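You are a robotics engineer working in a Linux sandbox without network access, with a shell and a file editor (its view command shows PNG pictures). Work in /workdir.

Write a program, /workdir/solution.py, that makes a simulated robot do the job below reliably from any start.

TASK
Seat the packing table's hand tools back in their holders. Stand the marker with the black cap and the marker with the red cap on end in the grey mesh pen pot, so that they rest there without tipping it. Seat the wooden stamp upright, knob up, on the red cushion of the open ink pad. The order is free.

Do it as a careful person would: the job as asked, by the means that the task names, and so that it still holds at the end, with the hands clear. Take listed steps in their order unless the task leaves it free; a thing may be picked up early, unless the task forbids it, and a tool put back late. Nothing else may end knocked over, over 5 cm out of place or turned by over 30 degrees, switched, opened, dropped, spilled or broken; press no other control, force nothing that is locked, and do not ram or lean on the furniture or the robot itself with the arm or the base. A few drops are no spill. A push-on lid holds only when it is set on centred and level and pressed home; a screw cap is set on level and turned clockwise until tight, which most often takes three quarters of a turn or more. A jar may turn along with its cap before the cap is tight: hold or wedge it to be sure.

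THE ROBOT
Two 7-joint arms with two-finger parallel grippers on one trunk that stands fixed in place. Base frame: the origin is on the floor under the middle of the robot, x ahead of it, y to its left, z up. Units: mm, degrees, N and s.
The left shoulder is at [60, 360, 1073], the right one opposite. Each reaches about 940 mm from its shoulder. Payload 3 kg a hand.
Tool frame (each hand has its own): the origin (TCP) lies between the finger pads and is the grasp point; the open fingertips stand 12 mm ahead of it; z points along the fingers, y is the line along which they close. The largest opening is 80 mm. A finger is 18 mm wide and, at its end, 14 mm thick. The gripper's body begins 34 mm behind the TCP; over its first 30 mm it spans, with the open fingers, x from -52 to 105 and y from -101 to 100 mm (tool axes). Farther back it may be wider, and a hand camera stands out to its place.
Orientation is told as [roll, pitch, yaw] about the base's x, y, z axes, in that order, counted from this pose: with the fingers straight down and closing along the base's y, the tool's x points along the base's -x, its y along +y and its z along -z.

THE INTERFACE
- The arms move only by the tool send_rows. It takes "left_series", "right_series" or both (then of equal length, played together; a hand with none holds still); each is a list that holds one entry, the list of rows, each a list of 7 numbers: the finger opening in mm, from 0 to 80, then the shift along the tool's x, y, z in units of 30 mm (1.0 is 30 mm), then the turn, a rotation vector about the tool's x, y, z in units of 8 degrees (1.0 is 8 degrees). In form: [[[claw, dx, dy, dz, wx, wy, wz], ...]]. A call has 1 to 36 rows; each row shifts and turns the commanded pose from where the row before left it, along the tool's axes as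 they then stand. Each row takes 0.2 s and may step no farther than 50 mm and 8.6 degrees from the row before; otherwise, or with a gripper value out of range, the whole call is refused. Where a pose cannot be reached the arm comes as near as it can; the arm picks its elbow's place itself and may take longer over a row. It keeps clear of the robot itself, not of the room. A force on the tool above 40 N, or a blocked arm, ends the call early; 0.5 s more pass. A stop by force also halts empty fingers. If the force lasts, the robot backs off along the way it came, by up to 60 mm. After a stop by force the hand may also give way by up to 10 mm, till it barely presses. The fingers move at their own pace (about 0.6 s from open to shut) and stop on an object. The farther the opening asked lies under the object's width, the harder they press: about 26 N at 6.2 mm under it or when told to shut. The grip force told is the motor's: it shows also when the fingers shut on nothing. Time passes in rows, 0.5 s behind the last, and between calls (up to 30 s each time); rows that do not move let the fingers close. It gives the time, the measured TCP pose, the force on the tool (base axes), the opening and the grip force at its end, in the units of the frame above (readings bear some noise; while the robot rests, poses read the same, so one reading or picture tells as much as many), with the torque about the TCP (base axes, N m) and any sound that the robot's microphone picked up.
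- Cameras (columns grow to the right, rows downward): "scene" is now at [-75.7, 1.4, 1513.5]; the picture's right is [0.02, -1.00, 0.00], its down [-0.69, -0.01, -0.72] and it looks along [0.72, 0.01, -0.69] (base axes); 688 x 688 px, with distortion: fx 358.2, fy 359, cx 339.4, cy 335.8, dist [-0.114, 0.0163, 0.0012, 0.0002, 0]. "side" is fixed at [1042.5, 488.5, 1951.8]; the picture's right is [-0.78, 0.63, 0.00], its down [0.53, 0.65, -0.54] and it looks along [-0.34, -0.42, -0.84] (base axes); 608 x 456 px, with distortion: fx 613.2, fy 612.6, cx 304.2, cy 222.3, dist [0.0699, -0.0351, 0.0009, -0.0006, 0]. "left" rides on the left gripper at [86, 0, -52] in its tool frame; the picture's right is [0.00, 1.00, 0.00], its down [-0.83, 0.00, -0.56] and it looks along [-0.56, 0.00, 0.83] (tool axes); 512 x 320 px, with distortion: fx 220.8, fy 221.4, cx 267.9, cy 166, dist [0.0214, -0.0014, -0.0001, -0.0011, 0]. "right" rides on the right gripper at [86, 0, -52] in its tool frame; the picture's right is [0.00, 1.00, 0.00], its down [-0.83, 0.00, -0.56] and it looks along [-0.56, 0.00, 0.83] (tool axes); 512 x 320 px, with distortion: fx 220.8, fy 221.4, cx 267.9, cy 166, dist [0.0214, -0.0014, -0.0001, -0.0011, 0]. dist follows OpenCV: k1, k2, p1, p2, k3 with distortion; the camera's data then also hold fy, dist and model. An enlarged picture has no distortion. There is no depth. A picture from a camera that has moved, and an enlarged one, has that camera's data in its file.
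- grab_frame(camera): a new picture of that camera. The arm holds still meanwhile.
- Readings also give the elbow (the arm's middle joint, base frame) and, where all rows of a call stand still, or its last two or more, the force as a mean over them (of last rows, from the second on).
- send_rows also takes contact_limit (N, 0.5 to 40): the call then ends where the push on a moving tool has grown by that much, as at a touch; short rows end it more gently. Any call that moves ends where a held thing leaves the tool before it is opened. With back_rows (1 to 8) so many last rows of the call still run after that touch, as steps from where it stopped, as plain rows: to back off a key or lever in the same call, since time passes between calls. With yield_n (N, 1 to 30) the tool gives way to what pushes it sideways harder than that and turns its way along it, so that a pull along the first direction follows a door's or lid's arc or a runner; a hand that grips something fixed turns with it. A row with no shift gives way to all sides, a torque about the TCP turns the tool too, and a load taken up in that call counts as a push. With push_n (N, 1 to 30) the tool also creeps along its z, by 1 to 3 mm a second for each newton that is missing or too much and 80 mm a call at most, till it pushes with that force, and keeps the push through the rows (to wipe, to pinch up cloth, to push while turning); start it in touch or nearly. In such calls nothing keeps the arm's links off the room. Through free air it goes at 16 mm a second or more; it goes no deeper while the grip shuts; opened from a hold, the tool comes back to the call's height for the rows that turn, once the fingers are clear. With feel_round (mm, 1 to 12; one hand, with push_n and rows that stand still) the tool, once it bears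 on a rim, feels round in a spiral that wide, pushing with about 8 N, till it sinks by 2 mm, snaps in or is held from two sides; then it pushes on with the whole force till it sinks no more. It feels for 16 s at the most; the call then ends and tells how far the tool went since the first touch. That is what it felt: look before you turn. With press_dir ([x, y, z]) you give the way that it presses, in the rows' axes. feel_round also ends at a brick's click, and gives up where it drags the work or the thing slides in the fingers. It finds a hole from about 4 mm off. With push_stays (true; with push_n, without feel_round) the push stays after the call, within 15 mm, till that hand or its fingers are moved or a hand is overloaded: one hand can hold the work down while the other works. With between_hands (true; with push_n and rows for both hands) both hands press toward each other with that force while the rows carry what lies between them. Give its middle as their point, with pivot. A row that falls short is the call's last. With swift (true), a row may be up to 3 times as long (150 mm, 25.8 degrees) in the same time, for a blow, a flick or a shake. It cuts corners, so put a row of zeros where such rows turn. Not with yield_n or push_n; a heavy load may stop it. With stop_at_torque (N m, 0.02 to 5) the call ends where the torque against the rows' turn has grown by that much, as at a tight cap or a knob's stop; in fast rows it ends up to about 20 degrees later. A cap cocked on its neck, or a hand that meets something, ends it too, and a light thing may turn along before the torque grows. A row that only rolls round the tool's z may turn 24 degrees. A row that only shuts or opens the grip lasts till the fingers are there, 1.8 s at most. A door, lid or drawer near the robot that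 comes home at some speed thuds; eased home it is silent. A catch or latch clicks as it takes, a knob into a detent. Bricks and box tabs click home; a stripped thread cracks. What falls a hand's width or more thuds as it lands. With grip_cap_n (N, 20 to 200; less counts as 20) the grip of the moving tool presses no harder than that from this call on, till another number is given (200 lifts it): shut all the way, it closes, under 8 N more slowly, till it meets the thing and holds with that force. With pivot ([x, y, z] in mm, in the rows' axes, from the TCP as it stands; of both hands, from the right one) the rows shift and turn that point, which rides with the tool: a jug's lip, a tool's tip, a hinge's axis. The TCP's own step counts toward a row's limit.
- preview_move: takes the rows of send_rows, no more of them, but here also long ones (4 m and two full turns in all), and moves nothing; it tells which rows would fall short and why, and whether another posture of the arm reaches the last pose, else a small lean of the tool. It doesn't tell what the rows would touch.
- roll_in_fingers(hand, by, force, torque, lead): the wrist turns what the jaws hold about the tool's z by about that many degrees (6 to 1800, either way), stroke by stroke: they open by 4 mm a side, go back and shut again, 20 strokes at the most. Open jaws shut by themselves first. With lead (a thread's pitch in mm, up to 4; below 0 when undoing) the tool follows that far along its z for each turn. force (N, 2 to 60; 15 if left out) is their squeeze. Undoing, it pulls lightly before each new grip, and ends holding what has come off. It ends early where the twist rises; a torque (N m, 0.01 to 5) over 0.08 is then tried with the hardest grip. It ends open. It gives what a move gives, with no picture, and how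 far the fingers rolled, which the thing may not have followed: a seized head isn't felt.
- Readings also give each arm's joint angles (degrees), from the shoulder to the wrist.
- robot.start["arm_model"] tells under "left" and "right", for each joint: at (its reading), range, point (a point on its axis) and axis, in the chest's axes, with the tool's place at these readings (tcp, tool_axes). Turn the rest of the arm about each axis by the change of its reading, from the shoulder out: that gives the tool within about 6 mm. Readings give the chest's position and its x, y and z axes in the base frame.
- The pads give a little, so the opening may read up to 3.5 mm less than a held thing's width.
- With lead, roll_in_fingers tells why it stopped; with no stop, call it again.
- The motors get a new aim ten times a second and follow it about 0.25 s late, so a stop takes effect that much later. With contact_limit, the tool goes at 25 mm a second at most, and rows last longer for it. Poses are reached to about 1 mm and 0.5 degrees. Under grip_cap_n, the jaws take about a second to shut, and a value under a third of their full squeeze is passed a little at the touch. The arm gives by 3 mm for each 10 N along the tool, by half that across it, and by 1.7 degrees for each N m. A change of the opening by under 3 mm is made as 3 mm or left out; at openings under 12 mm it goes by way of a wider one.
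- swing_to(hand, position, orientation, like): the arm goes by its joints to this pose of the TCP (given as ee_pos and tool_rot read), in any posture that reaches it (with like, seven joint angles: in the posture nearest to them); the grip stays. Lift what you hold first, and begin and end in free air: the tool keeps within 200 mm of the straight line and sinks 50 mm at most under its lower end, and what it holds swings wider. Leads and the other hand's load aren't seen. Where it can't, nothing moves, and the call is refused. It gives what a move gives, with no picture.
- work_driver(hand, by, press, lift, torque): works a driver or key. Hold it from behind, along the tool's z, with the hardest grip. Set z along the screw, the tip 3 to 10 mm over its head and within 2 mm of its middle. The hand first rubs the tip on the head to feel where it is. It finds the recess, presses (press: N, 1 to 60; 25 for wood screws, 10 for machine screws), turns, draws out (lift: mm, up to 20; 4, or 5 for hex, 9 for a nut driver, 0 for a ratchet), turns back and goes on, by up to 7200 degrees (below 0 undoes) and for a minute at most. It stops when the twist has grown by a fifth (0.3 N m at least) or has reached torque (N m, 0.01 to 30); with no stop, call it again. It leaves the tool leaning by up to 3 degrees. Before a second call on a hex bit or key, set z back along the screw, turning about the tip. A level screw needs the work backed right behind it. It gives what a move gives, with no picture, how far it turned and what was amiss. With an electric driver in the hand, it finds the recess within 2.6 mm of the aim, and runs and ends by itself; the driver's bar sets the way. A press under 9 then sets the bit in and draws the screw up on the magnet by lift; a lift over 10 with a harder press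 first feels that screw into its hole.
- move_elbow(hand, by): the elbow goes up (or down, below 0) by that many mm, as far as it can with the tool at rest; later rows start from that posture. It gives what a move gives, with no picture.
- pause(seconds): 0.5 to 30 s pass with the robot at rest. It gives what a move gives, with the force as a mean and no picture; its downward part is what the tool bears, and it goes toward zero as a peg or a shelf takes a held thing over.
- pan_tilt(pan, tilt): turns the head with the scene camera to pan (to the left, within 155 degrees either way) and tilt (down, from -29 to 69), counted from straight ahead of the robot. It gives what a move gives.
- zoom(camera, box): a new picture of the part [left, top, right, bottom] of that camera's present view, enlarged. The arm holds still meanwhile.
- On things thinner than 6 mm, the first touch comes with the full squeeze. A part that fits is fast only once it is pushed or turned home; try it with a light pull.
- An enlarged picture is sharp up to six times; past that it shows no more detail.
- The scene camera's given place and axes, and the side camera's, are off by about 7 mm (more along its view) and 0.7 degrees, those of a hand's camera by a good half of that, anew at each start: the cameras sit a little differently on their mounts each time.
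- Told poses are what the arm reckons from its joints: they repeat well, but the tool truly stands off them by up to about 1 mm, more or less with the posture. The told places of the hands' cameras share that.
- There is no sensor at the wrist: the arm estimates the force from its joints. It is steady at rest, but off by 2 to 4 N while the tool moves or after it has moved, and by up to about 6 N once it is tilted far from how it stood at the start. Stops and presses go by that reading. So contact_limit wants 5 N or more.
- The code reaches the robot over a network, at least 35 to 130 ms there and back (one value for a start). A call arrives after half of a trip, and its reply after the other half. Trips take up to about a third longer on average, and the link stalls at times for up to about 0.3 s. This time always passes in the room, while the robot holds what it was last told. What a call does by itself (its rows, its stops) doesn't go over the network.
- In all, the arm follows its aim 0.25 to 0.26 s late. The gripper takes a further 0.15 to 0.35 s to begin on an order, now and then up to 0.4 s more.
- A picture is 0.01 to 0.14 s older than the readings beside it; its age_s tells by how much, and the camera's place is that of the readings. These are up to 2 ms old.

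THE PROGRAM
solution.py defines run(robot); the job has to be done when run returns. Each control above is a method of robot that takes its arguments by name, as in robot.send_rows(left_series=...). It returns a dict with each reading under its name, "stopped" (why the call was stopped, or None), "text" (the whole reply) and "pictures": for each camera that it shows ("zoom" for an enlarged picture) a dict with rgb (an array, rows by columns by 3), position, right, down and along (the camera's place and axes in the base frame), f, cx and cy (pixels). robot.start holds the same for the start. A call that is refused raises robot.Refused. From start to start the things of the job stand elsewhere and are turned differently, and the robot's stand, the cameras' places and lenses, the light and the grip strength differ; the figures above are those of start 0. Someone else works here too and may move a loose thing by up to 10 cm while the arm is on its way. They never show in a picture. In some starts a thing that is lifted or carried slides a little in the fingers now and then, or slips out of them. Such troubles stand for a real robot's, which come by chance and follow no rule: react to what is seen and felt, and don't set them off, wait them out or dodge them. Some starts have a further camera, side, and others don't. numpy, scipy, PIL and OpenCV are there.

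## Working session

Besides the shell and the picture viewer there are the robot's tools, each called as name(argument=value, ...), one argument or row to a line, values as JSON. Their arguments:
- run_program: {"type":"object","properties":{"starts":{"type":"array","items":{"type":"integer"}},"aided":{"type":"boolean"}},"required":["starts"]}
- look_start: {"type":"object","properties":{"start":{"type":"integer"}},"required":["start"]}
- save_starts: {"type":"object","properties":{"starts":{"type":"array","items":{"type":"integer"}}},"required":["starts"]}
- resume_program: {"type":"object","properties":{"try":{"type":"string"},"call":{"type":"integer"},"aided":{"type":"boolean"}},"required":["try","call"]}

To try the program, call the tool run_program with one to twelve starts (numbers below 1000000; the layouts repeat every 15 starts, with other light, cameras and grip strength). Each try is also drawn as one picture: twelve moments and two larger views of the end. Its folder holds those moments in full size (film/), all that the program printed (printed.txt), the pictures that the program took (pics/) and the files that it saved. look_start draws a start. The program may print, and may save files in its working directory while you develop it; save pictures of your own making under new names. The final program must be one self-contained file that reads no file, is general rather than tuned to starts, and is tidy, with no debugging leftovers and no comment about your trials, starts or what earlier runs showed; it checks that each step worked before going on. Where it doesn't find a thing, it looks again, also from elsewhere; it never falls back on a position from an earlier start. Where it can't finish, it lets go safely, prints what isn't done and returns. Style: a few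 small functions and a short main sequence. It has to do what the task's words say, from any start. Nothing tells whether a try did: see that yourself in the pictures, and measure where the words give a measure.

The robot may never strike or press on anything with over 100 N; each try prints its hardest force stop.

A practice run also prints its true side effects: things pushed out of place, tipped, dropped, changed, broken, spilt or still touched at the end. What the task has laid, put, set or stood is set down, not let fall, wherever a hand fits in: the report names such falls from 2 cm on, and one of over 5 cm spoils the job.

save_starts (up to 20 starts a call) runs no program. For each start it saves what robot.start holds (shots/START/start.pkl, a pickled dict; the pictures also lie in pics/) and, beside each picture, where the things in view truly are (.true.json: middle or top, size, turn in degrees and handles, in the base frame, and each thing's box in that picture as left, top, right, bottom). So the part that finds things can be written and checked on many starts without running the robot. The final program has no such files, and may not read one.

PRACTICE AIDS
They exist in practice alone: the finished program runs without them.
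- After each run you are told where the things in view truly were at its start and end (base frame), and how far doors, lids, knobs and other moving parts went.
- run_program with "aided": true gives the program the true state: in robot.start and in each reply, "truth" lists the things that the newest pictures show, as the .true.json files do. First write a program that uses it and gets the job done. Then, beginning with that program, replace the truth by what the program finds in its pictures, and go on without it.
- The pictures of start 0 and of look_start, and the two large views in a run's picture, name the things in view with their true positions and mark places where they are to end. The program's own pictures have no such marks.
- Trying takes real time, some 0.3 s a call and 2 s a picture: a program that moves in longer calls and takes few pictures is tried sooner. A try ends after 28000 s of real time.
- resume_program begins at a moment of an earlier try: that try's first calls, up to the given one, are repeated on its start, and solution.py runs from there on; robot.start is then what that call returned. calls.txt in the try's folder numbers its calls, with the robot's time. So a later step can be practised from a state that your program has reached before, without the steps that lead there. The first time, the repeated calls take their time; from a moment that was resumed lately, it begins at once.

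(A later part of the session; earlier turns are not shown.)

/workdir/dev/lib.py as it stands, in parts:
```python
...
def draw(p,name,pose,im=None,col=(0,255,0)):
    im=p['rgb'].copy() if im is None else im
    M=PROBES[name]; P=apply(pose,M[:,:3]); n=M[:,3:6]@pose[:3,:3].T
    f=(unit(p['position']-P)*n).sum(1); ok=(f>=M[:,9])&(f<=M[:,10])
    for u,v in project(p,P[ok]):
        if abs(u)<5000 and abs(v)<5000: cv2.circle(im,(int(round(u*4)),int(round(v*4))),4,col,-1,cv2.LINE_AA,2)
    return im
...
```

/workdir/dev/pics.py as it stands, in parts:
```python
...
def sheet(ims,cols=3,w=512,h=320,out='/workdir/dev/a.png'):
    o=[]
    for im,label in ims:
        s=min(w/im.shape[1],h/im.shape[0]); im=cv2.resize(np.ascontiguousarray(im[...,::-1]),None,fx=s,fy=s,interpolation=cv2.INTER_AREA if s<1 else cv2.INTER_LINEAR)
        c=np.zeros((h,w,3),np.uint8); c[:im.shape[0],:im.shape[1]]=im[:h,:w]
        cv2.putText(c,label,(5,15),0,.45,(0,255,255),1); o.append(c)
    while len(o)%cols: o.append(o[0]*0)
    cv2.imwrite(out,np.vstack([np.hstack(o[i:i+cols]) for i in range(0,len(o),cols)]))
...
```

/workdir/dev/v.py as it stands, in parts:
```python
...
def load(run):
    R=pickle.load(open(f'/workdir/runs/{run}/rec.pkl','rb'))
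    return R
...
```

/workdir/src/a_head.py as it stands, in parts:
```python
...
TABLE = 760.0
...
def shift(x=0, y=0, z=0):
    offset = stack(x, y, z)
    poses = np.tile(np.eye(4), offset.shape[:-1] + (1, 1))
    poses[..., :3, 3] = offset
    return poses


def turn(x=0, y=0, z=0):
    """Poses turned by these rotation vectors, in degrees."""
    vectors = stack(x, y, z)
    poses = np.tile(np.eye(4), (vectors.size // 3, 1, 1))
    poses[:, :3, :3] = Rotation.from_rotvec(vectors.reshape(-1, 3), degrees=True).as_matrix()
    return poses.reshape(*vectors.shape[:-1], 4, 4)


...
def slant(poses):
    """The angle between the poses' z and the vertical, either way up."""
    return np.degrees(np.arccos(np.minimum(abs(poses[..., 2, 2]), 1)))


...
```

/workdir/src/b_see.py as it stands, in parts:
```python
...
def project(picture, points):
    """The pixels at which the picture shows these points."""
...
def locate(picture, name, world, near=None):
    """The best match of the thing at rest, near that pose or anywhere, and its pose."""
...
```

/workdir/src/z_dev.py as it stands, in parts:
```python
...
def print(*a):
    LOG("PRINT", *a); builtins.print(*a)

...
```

run_program(
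  starts=[34,35,36,37,38,39,40,41,42,43,44,45],
)

```text
start 34: the program ran to its end; ended at 334 s after 220 calls; force stops 0; side effects: none; picture: runs/020_start34/film.png
truly, at the start (base frame, mm): marker pen middle [587.0, 105.0, 769.0], turned -109.0 degrees; pen pot top [746.0, -188.0, 764.0], turned 160.0 degrees; marker pen middle [602.0, -156.0, 769.0], turned 2.0 degrees; inspection stamp middle [573.0, -353.0, 798.0], turned -71.0 degrees; ink pad top [707.0, 267.0, 774.0], turned 85.0 degrees; ink pad middle [671.0, 270.0, 768.0], turned 85.0 degrees; blue and white tea cup middle [916.0, 143.0, 794.0], turned 51.0 degrees; blue and white tea cup middle [908.0, 48.0, 794.0], turned -51.0 degrees; blue and white tea cup middle [918.0, 243.0, 794.0], turned 25.0 degrees; pen pot middle [746.0, -188.0, 809.0], turned 160.0 degrees; blue and white tea cup middle [906.0, -49.0, 794.0], turned 3.0 degrees; gold label sticker middle [845.0, 365.0, 760.0], turned -90.0 degrees; cup tray middle [975.0, 100.0, 771.0], turned -89.0 degrees; gold label sticker middle [885.0, 365.0, 760.0], turned -90.0 degrees; gold label sticker middle [845.0, 405.0, 760.0], turned -90.0 degrees; sticker backing card middle [885.0, 385.0, 760.0], turned -90.0 degrees
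truly, at the end (base frame, mm): marker pen middle [733.0, -198.0, 831.0], turned 60.0 degrees; pen pot top [746.0, -188.0, 764.0], turned 160.0 degrees; marker pen middle [763.0, -177.0, 831.0], turned -50.0 degrees; inspection stamp middle [705.0, 268.0, 812.0], turned -97.0 degrees; ink pad top [707.0, 267.0, 774.0], turned 85.0 degrees
truly, parts that move: check scale tare button slides from 0 (shut) to 2 (open) mm: -0 at the start, -0 to -0 on the way, -0 at the end; top drawer slides from 0 (shut) to 315 (open) mm: 0 at the start, 0 to 0 on the way, 0 at the end
Looking again: the black marker slipped out
Looking again: the black marker slipped out
Looking again: the black marker slipped out
Done: both markers stand in the pot and the stamp sits on the pad.

start 35: the program ran to its end; ended at 249 s after 163 calls; force stops 0; side effects: none; picture: runs/020_start35/film.png
truly, at the start (base frame, mm): marker pen middle [726.0, 147.0, 769.0], turned 172.0 degrees; marker pen middle [691.0, -389.0, 769.0], turned 176.0 degrees; inspection stamp middle [595.0, -446.0, 798.0], turned 17.0 degrees; ink pad top [619.0, 246.0, 774.0], turned -25.0 degrees; pen pot middle [665.0, -289.0, 809.0], turned 96.0 degrees; ink pad middle [634.0, 279.0, 768.0], turned -25.0 degrees; blue and white tea cup middle [916.0, 143.0, 794.0], turned 51.0 degrees; blue and white tea cup middle [908.0, 48.0, 794.0], turned -51.0 degrees; blue and white tea cup middle [918.0, 243.0, 794.0], turned 25.0 degrees; shipping box middle [925.0, -330.0, 825.0], turned -90.0 degrees; blue and white tea cup middle [906.0, -49.0, 794.0], turned 3.0 degrees; gold label sticker middle [845.0, 365.0, 760.0], turned -90.0 degrees; cup tray middle [975.0, 100.0, 771.0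], turned -89.0 degrees; gold label sticker middle [885.0, 365.0, 760.0], turned -90.0 degrees; gold label sticker middle [845.0, 405.0, 760.0], turned -90.0 degrees; sticker backing card middle [885.0, 385.0, 760.0], turned -90.0 degrees
truly, at the end (base frame, mm): marker pen middle [690.0, -291.0, 831.0], turned 138.0 degrees; pen pot top [665.0, -289.0, 764.0], turned 96.0 degrees; marker pen middle [654.0, -281.0, 831.0], turned -25.0 degrees; inspection stamp middle [620.0, 243.0, 812.0], turned -25.0 degrees; ink pad top [618.0, 246.0, 774.0], turned -25.0 degrees; pen pot middle [665.0, -289.0, 809.0], turned 96.0 degrees
truly, parts that move: top drawer slides from 0 (shut) to 315 (open) mm: 0 at the start, 0 to 0 on the way, 0 at the end; check scale tare button slides from 0 (shut) to 2 (open) mm: -0 at the start, -0 to -0 on the way, -0 at the end; second drawer slides from 0 (shut) to 315 (open) mm: 0 at the start, 0 to 0 on the way, 0 at the end
Done: both markers stand in the pot and the stamp sits on the pad.

start 36: the program ran to its end; ended at 273 s after 176 calls; force stops 0; side effects: none; picture: runs/020_start36/film.png
truly, at the start (base frame, mm): marker pen middle [744.0, 25.0, 769.0], turned 41.0 degrees; pen pot top [782.0, -235.0, 764.0], turned 20.0 degrees; marker pen middle [690.0, -83.0, 769.0], turned 23.0 degrees; inspection stamp middle [765.0, -525.0, 798.0], turned -159.0 degrees; ink pad top [654.0, 219.0, 774.0], turned -128.0 degrees; ink pad middle [682.0, 197.0, 768.0], turned -128.0 degrees; pen pot middle [782.0, -235.0, 809.0], turned 20.0 degrees
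truly, at the end (base frame, mm): marker pen middle [760.0, -231.0, 831.0], turned -19.0 degrees; pen pot top [782.0, -235.0, 764.0], turned 20.0 degrees; marker pen middle [800.0, -235.0, 831.0], turned 42.0 degrees; inspection stamp middle [648.0, 214.0, 812.0], turned -127.0 degrees; ink pad top [654.0, 220.0, 774.0], turned -128.0 degrees
truly, parts that move: top drawer slides from 0 (shut) to 315 (open) mm: 0 at the start, 0 to 0 on the way, 0 at the end; check scale tare button slides from 0 (shut) to 2 (open) mm: -0 at the start, -0 to -0 on the way, -0 at the end
Looking again: the red marker is not where it was
Done: both markers stand in the pot and the stamp sits on the pad.

start 37: the program ran to its end; ended at 196 s after 133 calls; force stops 0; side effects: none; picture: runs/020_start37/film.png
truly, at the start (base frame, mm): marker pen middle [762.0, 40.0, 769.0], turned -154.0 degrees; pen pot top [794.0, -146.0, 764.0], turned -175.0 degrees; marker pen middle [650.0, -184.0, 769.0], turned 30.0 degrees; inspection stamp middle [648.0, -384.0, 798.0], turned -132.0 degrees; ink pad top [661.0, 279.0, 774.0], turned -123.0 degrees; ink pad middle [691.0, 259.0, 768.0], turned -123.0 degrees; pen pot middle [794.0, -146.0, 809.0], turned -175.0 degrees
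truly, at the end (base frame, mm): marker pen middle [782.0, -141.0, 831.0], turned -12.0 degrees; pen pot top [794.0, -146.0, 764.0], turned -175.0 degrees; marker pen middle [810.0, -138.0, 831.0], turned -34.0 degrees; inspection stamp middle [661.0, 275.0, 812.0], turned -124.0 degrees; ink pad top [661.0, 278.0, 774.0], turned -123.0 degrees
truly, parts that move: top drawer slides from 0 (shut) to 315 (open) mm: 0 at the start, 0 to 0 on the way, 0 at the end; check scale tare button slides from 0 (shut) to 2 (open) mm: -0 at the start, -0 to -0 on the way, -0 at the end; second drawer slides from 0 (shut) to 315 (open) mm: 0 at the start, 0 to 0 on the way, 0 at the end
Done: both markers stand in the pot and the stamp sits on the pad.

start 38: the program ran to its end; ended at 281 s after 185 calls; force stops 0; side effects: none; picture: runs/020_start38/film.png
truly, at the start (base frame, mm): marker pen middle [614.0, 71.0, 769.0], turned 98.0 degrees; pen pot top [773.0, -31.0, 764.0], turned 140.0 degrees; marker pen middle [641.0, -168.0, 769.0], turned -21.0 degrees; inspection stamp middle [808.0, -443.0, 798.0], turned 101.0 degrees; ink pad top [736.0, 255.0, 774.0], turned -155.0 degrees; ink pad middle [751.0, 222.0, 768.0], turned -155.0 degrees; pen pot middle [773.0, -31.0, 809.0], turned 140.0 degrees; gold label sticker middle [895.0, 365.0, 760.0], turned -90.0 degrees; gold label sticker middle [895.0, 405.0, 760.0], turned -90.0 degrees; blue and white tea cup middle [968.0, 243.0, 794.0], turned 25.0 degrees
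truly, at the end (base frame, mm): marker pen middle [760.0, -32.0, 831.0], turned 3.0 degrees; pen pot top [773.0, -31.0, 764.0], turned 140.0 degrees; marker pen middle [790.0, -34.0, 831.0], turned 71.0 degrees; inspection stamp middle [733.0, 258.0, 812.0], turned 25.0 degrees; ink pad top [736.0, 255.0, 774.0], turned -155.0 degrees
truly, parts that move: top drawer slides from 0 (shut) to 315 (open) mm: 0 at the start, 0 to 0 on the way, 0 at the end; check scale tare button slides from 0 (shut) to 2 (open) mm: -0 at the start, -0 to -0 on the way, -0 at the end; second drawer slides from 0 (shut) to 315 (open) mm: 0 at the start, 0 to 0 on the way, 0 at the end
Done: both markers stand in the pot and the stamp sits on the pad.

start 39: the program ran to its end; ended at 403 s after 288 calls; force stops 0; side effects: marker black on the floor; picture: runs/020_start39/film.png
truly, at the start (base frame, mm): marker pen middle [671.0, -98.0, 769.0], turned -65.0 degrees; pen pot top [627.0, 42.0, 764.0], turned 6.0 degrees; marker pen middle [685.0, -304.0, 769.0], turned 119.0 degrees; inspection stamp middle [765.0, -482.0, 798.0], turned -117.0 degrees; ink pad top [687.0, 236.0, 774.0], turned 75.0 degrees; ink pad middle [652.0, 246.0, 768.0], turned 75.0 degrees; pen pot middle [627.0, 42.0, 809.0], turned 6.0 degrees; blue and white tea cup middle [966.0, 143.0, 794.0], turned 51.0 degrees; blue and white tea cup middle [968.0, 243.0, 794.0], turned 25.0 degrees; gold label sticker middle [895.0, 365.0, 760.0], turned -90.0 degrees; blue and white tea cup middle [958.0, 48.0, 794.0], turned -51.0 degrees; gold label sticker middle [895.0, 405.0, 760.0], turned -90.0 degrees; gold label sticker middle [935.0, 365.0, 760.0], turned -90.0 degrees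; sticker backing card middle [935.0, 385.0, 760.0], turned -90.0 degrees; gold label sticker middle [935.0, 405.0, 760.0], turned -90.0 degrees
truly, at the end (base frame, mm): marker pen middle [302.0, -64.0, 9.0], turned -176.0 degrees; pen pot top [627.0, 42.0, 764.0], turned 6.0 degrees; marker pen middle [646.0, 42.0, 831.0], turned 143.0 degrees; inspection stamp middle [686.0, 240.0, 812.0], turned -107.0 degrees; ink pad top [687.0, 236.0, 774.0], turned 75.0 degrees
truly, parts that move: top drawer slides from 0 (shut) to 315 (open) mm: 0 at the start, 0 to 0 on the way, 0 at the end; check scale tare button slides from 0 (shut) to 2 (open) mm: -0 at the start, -0 to -0 on the way, -0 at the end; second drawer slides from 0 (shut) to 315 (open) mm: 0 at the start, 0 to 0 on the way, 0 at the end
Looking again: the stamp slipped out
Looking again: the black marker is not where it was
Looking again: the black marker slipped out
Looking again: the black marker slipped out
Looking again: the red marker slipped out
Done: both markers stand in the pot and the stamp sits on the pad.

start 40: the program ran to its end; ended at 253 s after 173 calls; force stops 0; side effects: none; picture: runs/020_start40/film.png
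truly, at the start (base frame, mm): marker pen middle [752.0, 64.0, 769.0], turned -19.0 degrees; pen pot top [786.0, -36.0, 764.0], turned -98.0 degrees; marker pen middle [735.0, -319.0, 769.0], turned -91.0 degrees; inspection stamp middle [619.0, -253.0, 798.0], turned 64.0 degrees; ink pad top [703.0, 225.0, 774.0], turned -34.0 degrees; ink pad middle [723.0, 255.0, 768.0], turned -34.0 degrees; pen pot middle [786.0, -36.0, 809.0], turned -98.0 degrees; blue and white tea cup middle [966.0, 142.0, 794.0], turned 51.0 degrees; blue and white tea cup middle [958.0, 48.0, 794.0], turned -52.0 degrees; blue and white tea cup middle [968.0, 243.0, 794.0], turned 25.0 degrees; gold label sticker middle [895.0, 365.0, 760.0], turned -90.0 degrees; blue and white tea cup middle [956.0, -49.0, 794.0], turned 3.0 degrees; gold label sticker middle [895.0, 405.0, 760.0], turned -90.0 degrees; gold label sticker middle [935.0, 365.0, 760.0], turned -90.0 degrees
truly, at the end (base frame, mm): marker pen middle [802.0, -39.0, 831.0], turned 72.0 degrees; pen pot top [786.0, -36.0, 764.0], turned -98.0 degrees; marker pen middle [767.0, -36.0, 831.0], turned -2.0 degrees; inspection stamp middle [702.0, 222.0, 812.0], turned 149.0 degrees; ink pad top [703.0, 224.0, 774.0], turned -33.0 degrees
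truly, parts that move: top drawer slides from 0 (shut) to 315 (open) mm: 0 at the start, 0 to 0 on the way, 0 at the end; second drawer slides from 0 (shut) to 315 (open) mm: 0 at the start, 0 to 0 on the way, 0 at the end
Done: both markers stand in the pot and the stamp sits on the pad.

start 41: the program ran to its end; ended at 240 s after 160 calls; force stops 0; side effects: none; picture: runs/020_start41/film.png
truly, at the start (base frame, mm): marker pen middle [662.0, 37.0, 769.0], turned 158.0 degrees; pen pot top [682.0, -75.0, 764.0], turned 147.0 degrees; marker pen middle [713.0, -307.0, 769.0], turned -75.0 degrees; inspection stamp middle [760.0, -424.0, 798.0], turned 133.0 degrees; ink pad top [665.0, 278.0, 774.0], turned -166.0 degrees; ink pad middle [674.0, 243.0, 768.0], turned -166.0 degrees; pen pot middle [682.0, -75.0, 809.0], turned 147.0 degrees
truly, at the end (base frame, mm): marker pen middle [704.0, -79.0, 831.0], turned 124.0 degrees; pen pot top [682.0, -75.0, 764.0], turned 147.0 degrees; marker pen middle [666.0, -75.0, 831.0], turned -20.0 degrees; inspection stamp middle [669.0, 276.0, 812.0], turned -159.0 degrees; ink pad top [666.0, 278.0, 774.0], turned -166.0 degrees
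truly, parts that move: top drawer slides from 0 (shut) to 315 (open) mm: 0 at the start, 0 to 0 on the way, 0 at the end; check scale tare button slides from 0 (shut) to 2 (open) mm: -0 at the start, -0 to -0 on the way, -0 at the end; second drawer slides from 0 (shut) to 315 (open) mm: 0 at the start, 0 to 0 on the way, 0 at the end
Done: both markers stand in the pot and the stamp sits on the pad.

start 42: the program ran to its end; ended at 407 s after 278 calls; force stops 0; side effects: none; picture: runs/020_start42/film.png
truly, at the start (base frame, mm): marker pen middle [652.0, 155.0, 769.0], turned 44.0 degrees; pen pot top [785.0, 10.0, 764.0], turned -74.0 degrees; marker pen middle [662.0, -217.0, 769.0], turned 178.0 degrees; inspection stamp middle [704.0, -342.0, 798.0], turned 75.0 degrees; ink pad top [728.0, 282.0, 774.0], turned -27.0 degrees; ink pad middle [744.0, 314.0, 768.0], turned -27.0 degrees; pen pot middle [785.0, 10.0, 809.0], turned -74.0 degrees
truly, at the end (base frame, mm): marker pen middle [801.0, 12.0, 832.0], turned 178.0 degrees; pen pot top [785.0, 10.0, 764.0], turned -74.0 degrees; marker pen middle [785.0, 22.0, 827.0], turned -131.0 degrees; inspection stamp middle [723.0, 276.0, 812.0], turned 145.0 degrees; ink pad top [727.0, 281.0, 774.0], turned -27.0 degrees
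truly, parts that move: top drawer slides from 0 (shut) to 315 (open) mm: 0 at the start, 0 to 0 on the way, 0 at the end; second drawer slides from 0 (shut) to 315 (open) mm: 0 at the start, 0 to 0 on the way, 0 at the end
Looking again: the black marker slipped out
Looking again: the red marker slipped out
Looking again: the red marker slipped out
Looking again: the red marker slipped out
Done: both markers stand in the pot and the stamp sits on the pad.

start 43: the program ran to its end; ended at 242 s after 161 calls; force stops 0; side effects: none; picture: runs/020_start43/film.png
truly, at the start (base frame, mm): marker pen middle [679.0, 34.0, 769.0], turned -125.0 degrees; pen pot top [796.0, -5.0, 764.0], turned -20.0 degrees; marker pen middle [690.0, -265.0, 769.0], turned -1.0 degrees; inspection stamp middle [793.0, -438.0, 798.0], turned -18.0 degrees; ink pad top [767.0, 196.0, 774.0], turned 2.0 degrees; ink pad middle [766.0, 232.0, 768.0], turned 2.0 degrees; pen pot middle [796.0, -5.0, 809.0], turned -20.0 degrees; shipping box middle [975.0, -380.0, 825.0], turned -90.0 degrees
truly, at the end (base frame, mm): marker pen middle [814.0, -4.0, 831.0], turned -56.0 degrees; pen pot top [796.0, -5.0, 764.0], turned -20.0 degrees; marker pen middle [778.0, -5.0, 831.0], turned -5.0 degrees; inspection stamp middle [766.0, 195.0, 812.0], turned 0.0 degrees; ink pad top [767.0, 196.0, 774.0], turned 2.0 degrees
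truly, parts that move: top drawer slides from 0 (shut) to 315 (open) mm: 0 at the start, 0 to 0 on the way, 0 at the end; second drawer slides from 0 (shut) to 315 (open) mm: 0 at the start, 0 to 0 on the way, 0 at the end
Done: both markers stand in the pot and the stamp sits on the pad.

start 44: the program ran to its end; ended at 318 s after 202 calls; force stops 0; side effects: none; picture: runs/020_start44/film.png
truly, at the start (base frame, mm): marker pen middle [792.0, 67.0, 769.0], turned 18.0 degrees; pen pot top [855.0, -144.0, 764.0], turned 174.0 degrees; marker pen middle [745.0, -325.0, 769.0], turned 28.0 degrees; inspection stamp middle [715.0, -445.0, 798.0], turned -76.0 degrees; ink pad top [747.0, 260.0, 774.0], turned 5.0 degrees; ink pad middle [744.0, 296.0, 768.0], turned 5.0 degrees; pen pot middle [855.0, -144.0, 809.0], turned 174.0 degrees; blue and white tea cup middle [1008.0, 98.0, 794.0], turned -52.0 degrees; blue and white tea cup middle [1006.0, 1.0, 794.0], turned 3.0 degrees; blue and white tea cup middle [1016.0, 192.0, 794.0], turned 51.0 degrees
truly, at the end (base frame, mm): marker pen middle [870.0, -145.0, 831.0], turned 23.0 degrees; pen pot top [855.0, -144.0, 764.0], turned 174.0 degrees; marker pen middle [841.0, -145.0, 831.0], turned -61.0 degrees; inspection stamp middle [747.0, 258.0, 812.0], turned 4.0 degrees; ink pad top [748.0, 260.0, 774.0], turned 5.0 degrees
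truly, parts that move: top drawer slides from 0 (shut) to 315 (open) mm: 0 at the start, 0 to 0 on the way, 0 at the end; check scale tare button slides from 0 (shut) to 2 (open) mm: -0 at the start, -0 to -0 on the way, -0 at the end
Looking again: the red marker is not where it was
Done: both markers stand in the pot and the stamp sits on the pad.

start 45: the program ran to its end; ended at 355 s after 239 calls; force stops 0; side effects: none; picture: runs/020_start45/film.png
truly, at the start (base frame, mm): marker pen middle [626.0, -64.0, 769.0], turned 105.0 degrees; pen pot top [730.0, 57.0, 764.0], turned -12.0 degrees; marker pen middle [737.0, -243.0, 769.0], turned -15.0 degrees; inspection stamp middle [783.0, -481.0, 798.0], turned -147.0 degrees; ink pad top [674.0, 253.0, 774.0], turned -92.0 degrees; pen pot middle [730.0, 57.0, 809.0], turned -12.0 degrees; ink pad middle [710.0, 252.0, 768.0], turned -92.0 degrees; blue and white tea cup middle [966.0, 143.0, 794.0], turned 51.0 degrees; blue and white tea cup middle [968.0, 243.0, 794.0], turned 25.0 degrees; blue and white tea cup middle [958.0, 48.0, 794.0], turned -51.0 degrees; gold label sticker middle [895.0, 365.0, 760.0], turned -90.0 degrees; blue and white tea cup middle [956.0, -49.0, 794.0], turned 3.0 degrees; gold label sticker middle [895.0, 405.0, 760.0], turned -90.0 degrees; gold label sticker middle [935.0, 365.0, 760.0], turned -90.0 degrees; sticker backing card middle [935.0, 385.0, 760.0], turned -90.0 degrees; cup tray middle [1025.0, 100.0, 771.0], turned -89.0 degrees
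truly, at the end (base frame, mm): marker pen middle [747.0, 60.0, 831.0], turned -2.0 degrees; pen pot top [730.0, 57.0, 764.0], turned -12.0 degrees; marker pen middle [723.0, 59.0, 831.0], turned -4.0 degrees; inspection stamp middle [681.0, 257.0, 812.0], turned -83.0 degrees; ink pad top [674.0, 254.0, 774.0], turned -92.0 degrees
truly, parts that move: top drawer slides from 0 (shut) to 315 (open) mm: 0 at the start, 0 to 0 on the way, 0 at the end; check scale tare button slides from 0 (shut) to 2 (open) mm: -0 at the start, -0 to -0 on the way, -0 at the end; second drawer slides from 0 (shut) to 315 (open) mm: 0 at the start, 0 to 0 on the way, 0 at the end
Looking again: the stamp slipped out
Looking again: the stamp is not where it was
Looking again: the stamp is not where it was
Looking again: the red marker is not where it was
Done: both markers stand in the pot and the stamp sits on the pad.
```

View /workdir/runs/020_start39/film.png

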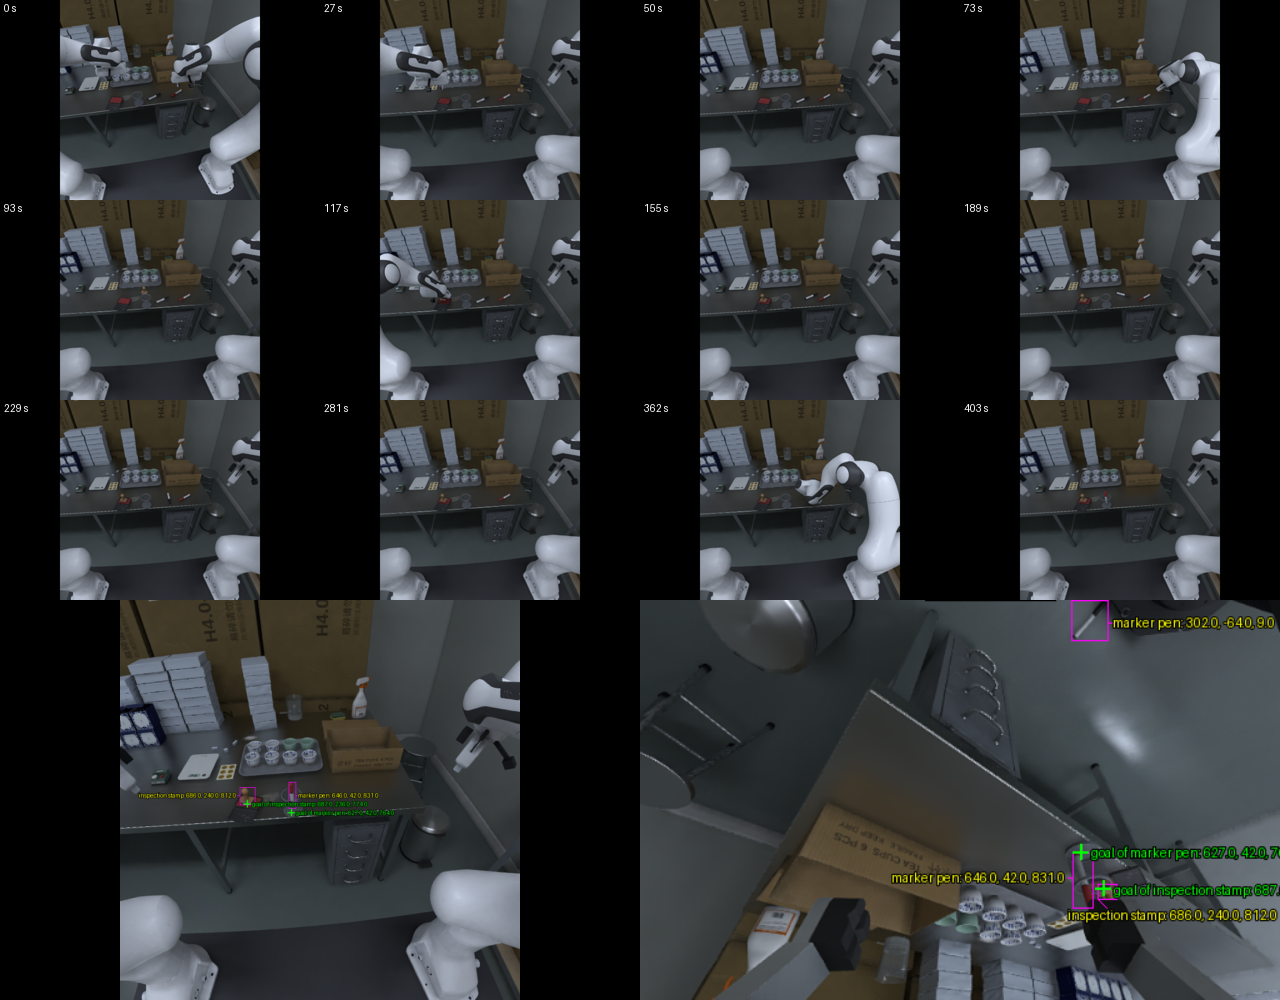

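```bash
cd /workdir; cp solution.py dev/old/final_020.py; ls runs/020_start39/pics | wc -l; ls runs/020_start39/pics | tail -8; cat runs/020_start39/pics/$(ls runs/020_start39/pics | grep json | tail -1); cat dev/pics.py; sed -n '120,200p' runs/020_start39/calls.txt | awk '{printf "%s:%s:%s ", $1,$2,$4}'
```

```text
320
319_right.json
319_right.png
320_zoom.json
320_zoom.png
321_zoom.json
321_zoom.png
322_zoom.json
322_zoom.png
{"position": [357.9, -530.7, 1163.1], "right": [-0.6449, 0.7643, 0.0016], "down": [0.53, 0.4458, 0.7214], "along": [0.5505, 0.4661, -0.6926], "f": 1307.5, "cx": -191.9, "cy": -335.1, "age_s": 0.095}import cv2,numpy as np,pickle,sys,glob
def recs(pat):
    for f in sorted(glob.glob(f'/workdir/runs/{pat}/record.pkl')):
        for i,r in enumerate(pickle.load(open(f,'rb'))):
            r['run']=f.split('/')[-2]; r['i']=i
            yield r
def rgb(r): return cv2.imdecode(r['picture']['rgb'],1)
def sheet(ims,cols=3,w=512,h=320,out='/workdir/dev/a.png'):
    o=[]
    for im,label in ims:
        s=min(w/im.shape[1],h/im.shape[0]); im=cv2.resize(np.ascontiguousarray(im[...,::-1]),None,fx=s,fy=s,interpolation=cv2.INTER_AREA if s<1 else cv2.INTER_LINEAR)
        c=np.zeros((h,w,3),np.uint8); c[:im.shape[0],:im.shape[1]]=im[:h,:w]
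        cv2.putText(c,label,(5,15),0,.45,(0,255,255),1); o.append(c)
    while len(o)%cols: o.append(o[0]*0)
    cv2.imwrite(out,np.vstack([np.hstack(o[i:i+cols]) for i in range(0,len(o),cols)]))
if __name__=='__main__':
    sel=[r for r in recs('00[67]*') if r['label']=='head' and r['i']==0]
    print(len(sel),[ (rgb(r).shape, round(r['picture']['f'])) for r in sel])
    sheet([(rgb(r)[180:520],r['run']) for r in sel],2,688,340)
120:178.8:send_rows 121:182.1:send_rows 122:182.8:send_rows 123:184.9:send_rows 124:186.4:send_rows 125:189.3:swing_to 126:189.4:grab_frame 127:189.6:zoom 128:189.7:zoom 129:190.2:zoom 130:191.0:zoom 131:192.1:zoom 132:193.4:zoom 133:194.3:zoom 134:196.7:zoom 135:199.1:preview_move 136:203.1:send_rows 137:203.2:grab_frame 138:204.8:send_rows 139:209.2:send_rows 140:209.2:grab_frame 141:210.6:send_rows 142:212.8:send_rows 143:214.0:send_rows 144:216.9:send_rows 145:217.7:send_rows 146:219.1:send_rows 147:220.8:send_rows 148:222.0:send_rows 149:224.2:send_rows 150:226.1:send_rows 151:228.9:swing_to 152:228.9:grab_frame 153:229.1:zoom 154:229.2:zoom 155:229.9:zoom 156:230.8:zoom 157:232.2:zoom 158:233.5:zoom 159:234.5:zoom 160:236.7:preview_move 161:243.6:send_rows 162:243.7:grab_frame 163:245.4:send_rows 164:248.1:send_rows 165:248.2:grab_frame 166:249.7:send_rows 167:252.0:send_rows 168:253.2:send_rows 169:259.1:send_rows 170:259.9:send_rows 171:260.8:send_rows 172:262.4:send_rows 173:265.8:swing_to 174:266.1:grab_frame 175:266.2:zoom 176:266.3:zoom 177:267.0:zoom 178:267.9:zoom 179:268.9:zoom 180:269.9:zoom 181:271.0:zoom 182:273.2:zoom 183:274.2:grab_frame 184:274.3:zoom 185:274.4:zoom 186:276.4:zoom 187:277.2:grab_frame 188:277.3:zoom 189:277.4:zoom 190:279.2:zoom 191:280.9:preview_move 192:286.3:send_rows 193:286.4:grab_frame 194:288.2:send_rows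 195:290.9:send_rows 196:291.0:grab_frame 197:292.5:send_rows 198:294.7:send_rows 199:295.9:send_rows 200:297.9:send_rows 
```

```bash
cd /workdir/dev; cat > replay.py <<'EOF'
from lib import *
import json
def pictures(run):
    out=[]
    for f in sorted(glob.glob(f'/workdir/runs/{run}/pics/*.json')):
        p=json.load(open(f)); p['file']=f.split('/')[-1][:-5]
        for k in ('position','right','down','along'): p[k]=np.array(p[k],float)
        p['path']=f[:-5]+'.png'; out.append(p)
    return out
def full(p):
    p=dict(p); p['rgb']=cv2.imread(p['path'])[...,::-1].copy(); p['log']=np.log(p['rgb'].astype(np.float32)+12); return p
EOF
cat > /tmp/t.py <<'EOF'
import sys; sys.path.insert(0,'/workdir/dev')
from replay import *
P=pictures('020_start39'); print([p['file'] for p in P][::6])
ims=[]
for p in P:
    n=int(p['file'][:3])
    if p['f']>900 and (n>310 or 190<n<215):
        p=full(p); near=shift(627,42,TABLE)
        u=project(p,np.array([627,42,810.]))/p['rgb'].shape[1::-1]
        if abs(u-.5).max()>.4: continue
        sp,pot=locate(p,'pot',{},near); w={'pot':pot}
        s,q=locate(p,'black marker',w,near@shift(z=70)); im=draw(p,'black marker',q)
        ims.append((im,f"{p['file']} black {s:.2f} sl {slant(q):.0f}"))
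sheet(ims,5,380,380)
EOF
python /tmp/t.py
```

```text
['000_left', '011_scene', '018_zoom', '036_right', '046_zoom', '070_scene', '076_zoom', '096_scene', '110_zoom', '125_scene', '131_zoom', '152_zoom', '158_zoom', '182_zoom', '193_left', '208_zoom', '214_zoom', '223_right', '240_zoom', '246_zoom', '252_zoom', '265_zoom', '271_zoom', '286_right', '307_zoom', '313_zoom', '319_right']
```

View /workdir/dev/a.png

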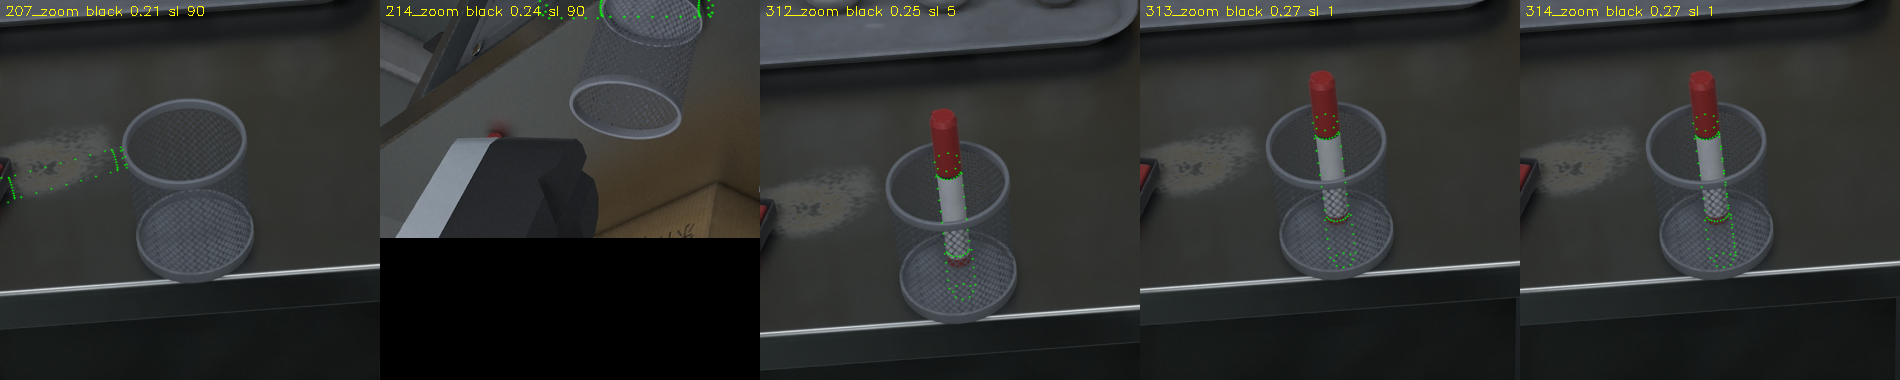

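```bash
cd /workdir/dev; cat > /tmp/t.py <<'EOF'
import sys; sys.path.insert(0,'/workdir/dev')
from replay import *
P=pictures('020_start39'); ims=[]
w={'carton':shift(865,-330,TABLE),'pot':shift(627,42,TABLE),'pad':shift(687,236,TABLE)@turn(z=75)}
for p in P:
    n=int(p['file'][:3])
    if 'zoom' in p['file'] and p['position'][2]<1300 and p['f']>450 and (n>310 or 200<n<222 or 250<n<275):
        p=full(p); h,wd=p['rgb'].shape[:2]
        ray=p['along']+p['right']*(wd/2-p['cx'])/p['f']+p['down']*(h/2-p['cy'])/p['f']; c=p['position']+ray*(790-p['position'][2])/ray[2]
        s,q=locate(p,'black marker',w,shift(*c)@turn(y=90)); im=draw(p,'black marker',q)
        ims.append((im,f"{p['file']} {s:.2f} sl {slant(q):.0f} {q[:3,3].round()}"))
sheet(ims,5,380,300)
EOF
python /tmp/t.py
```

```text
(no output)
```

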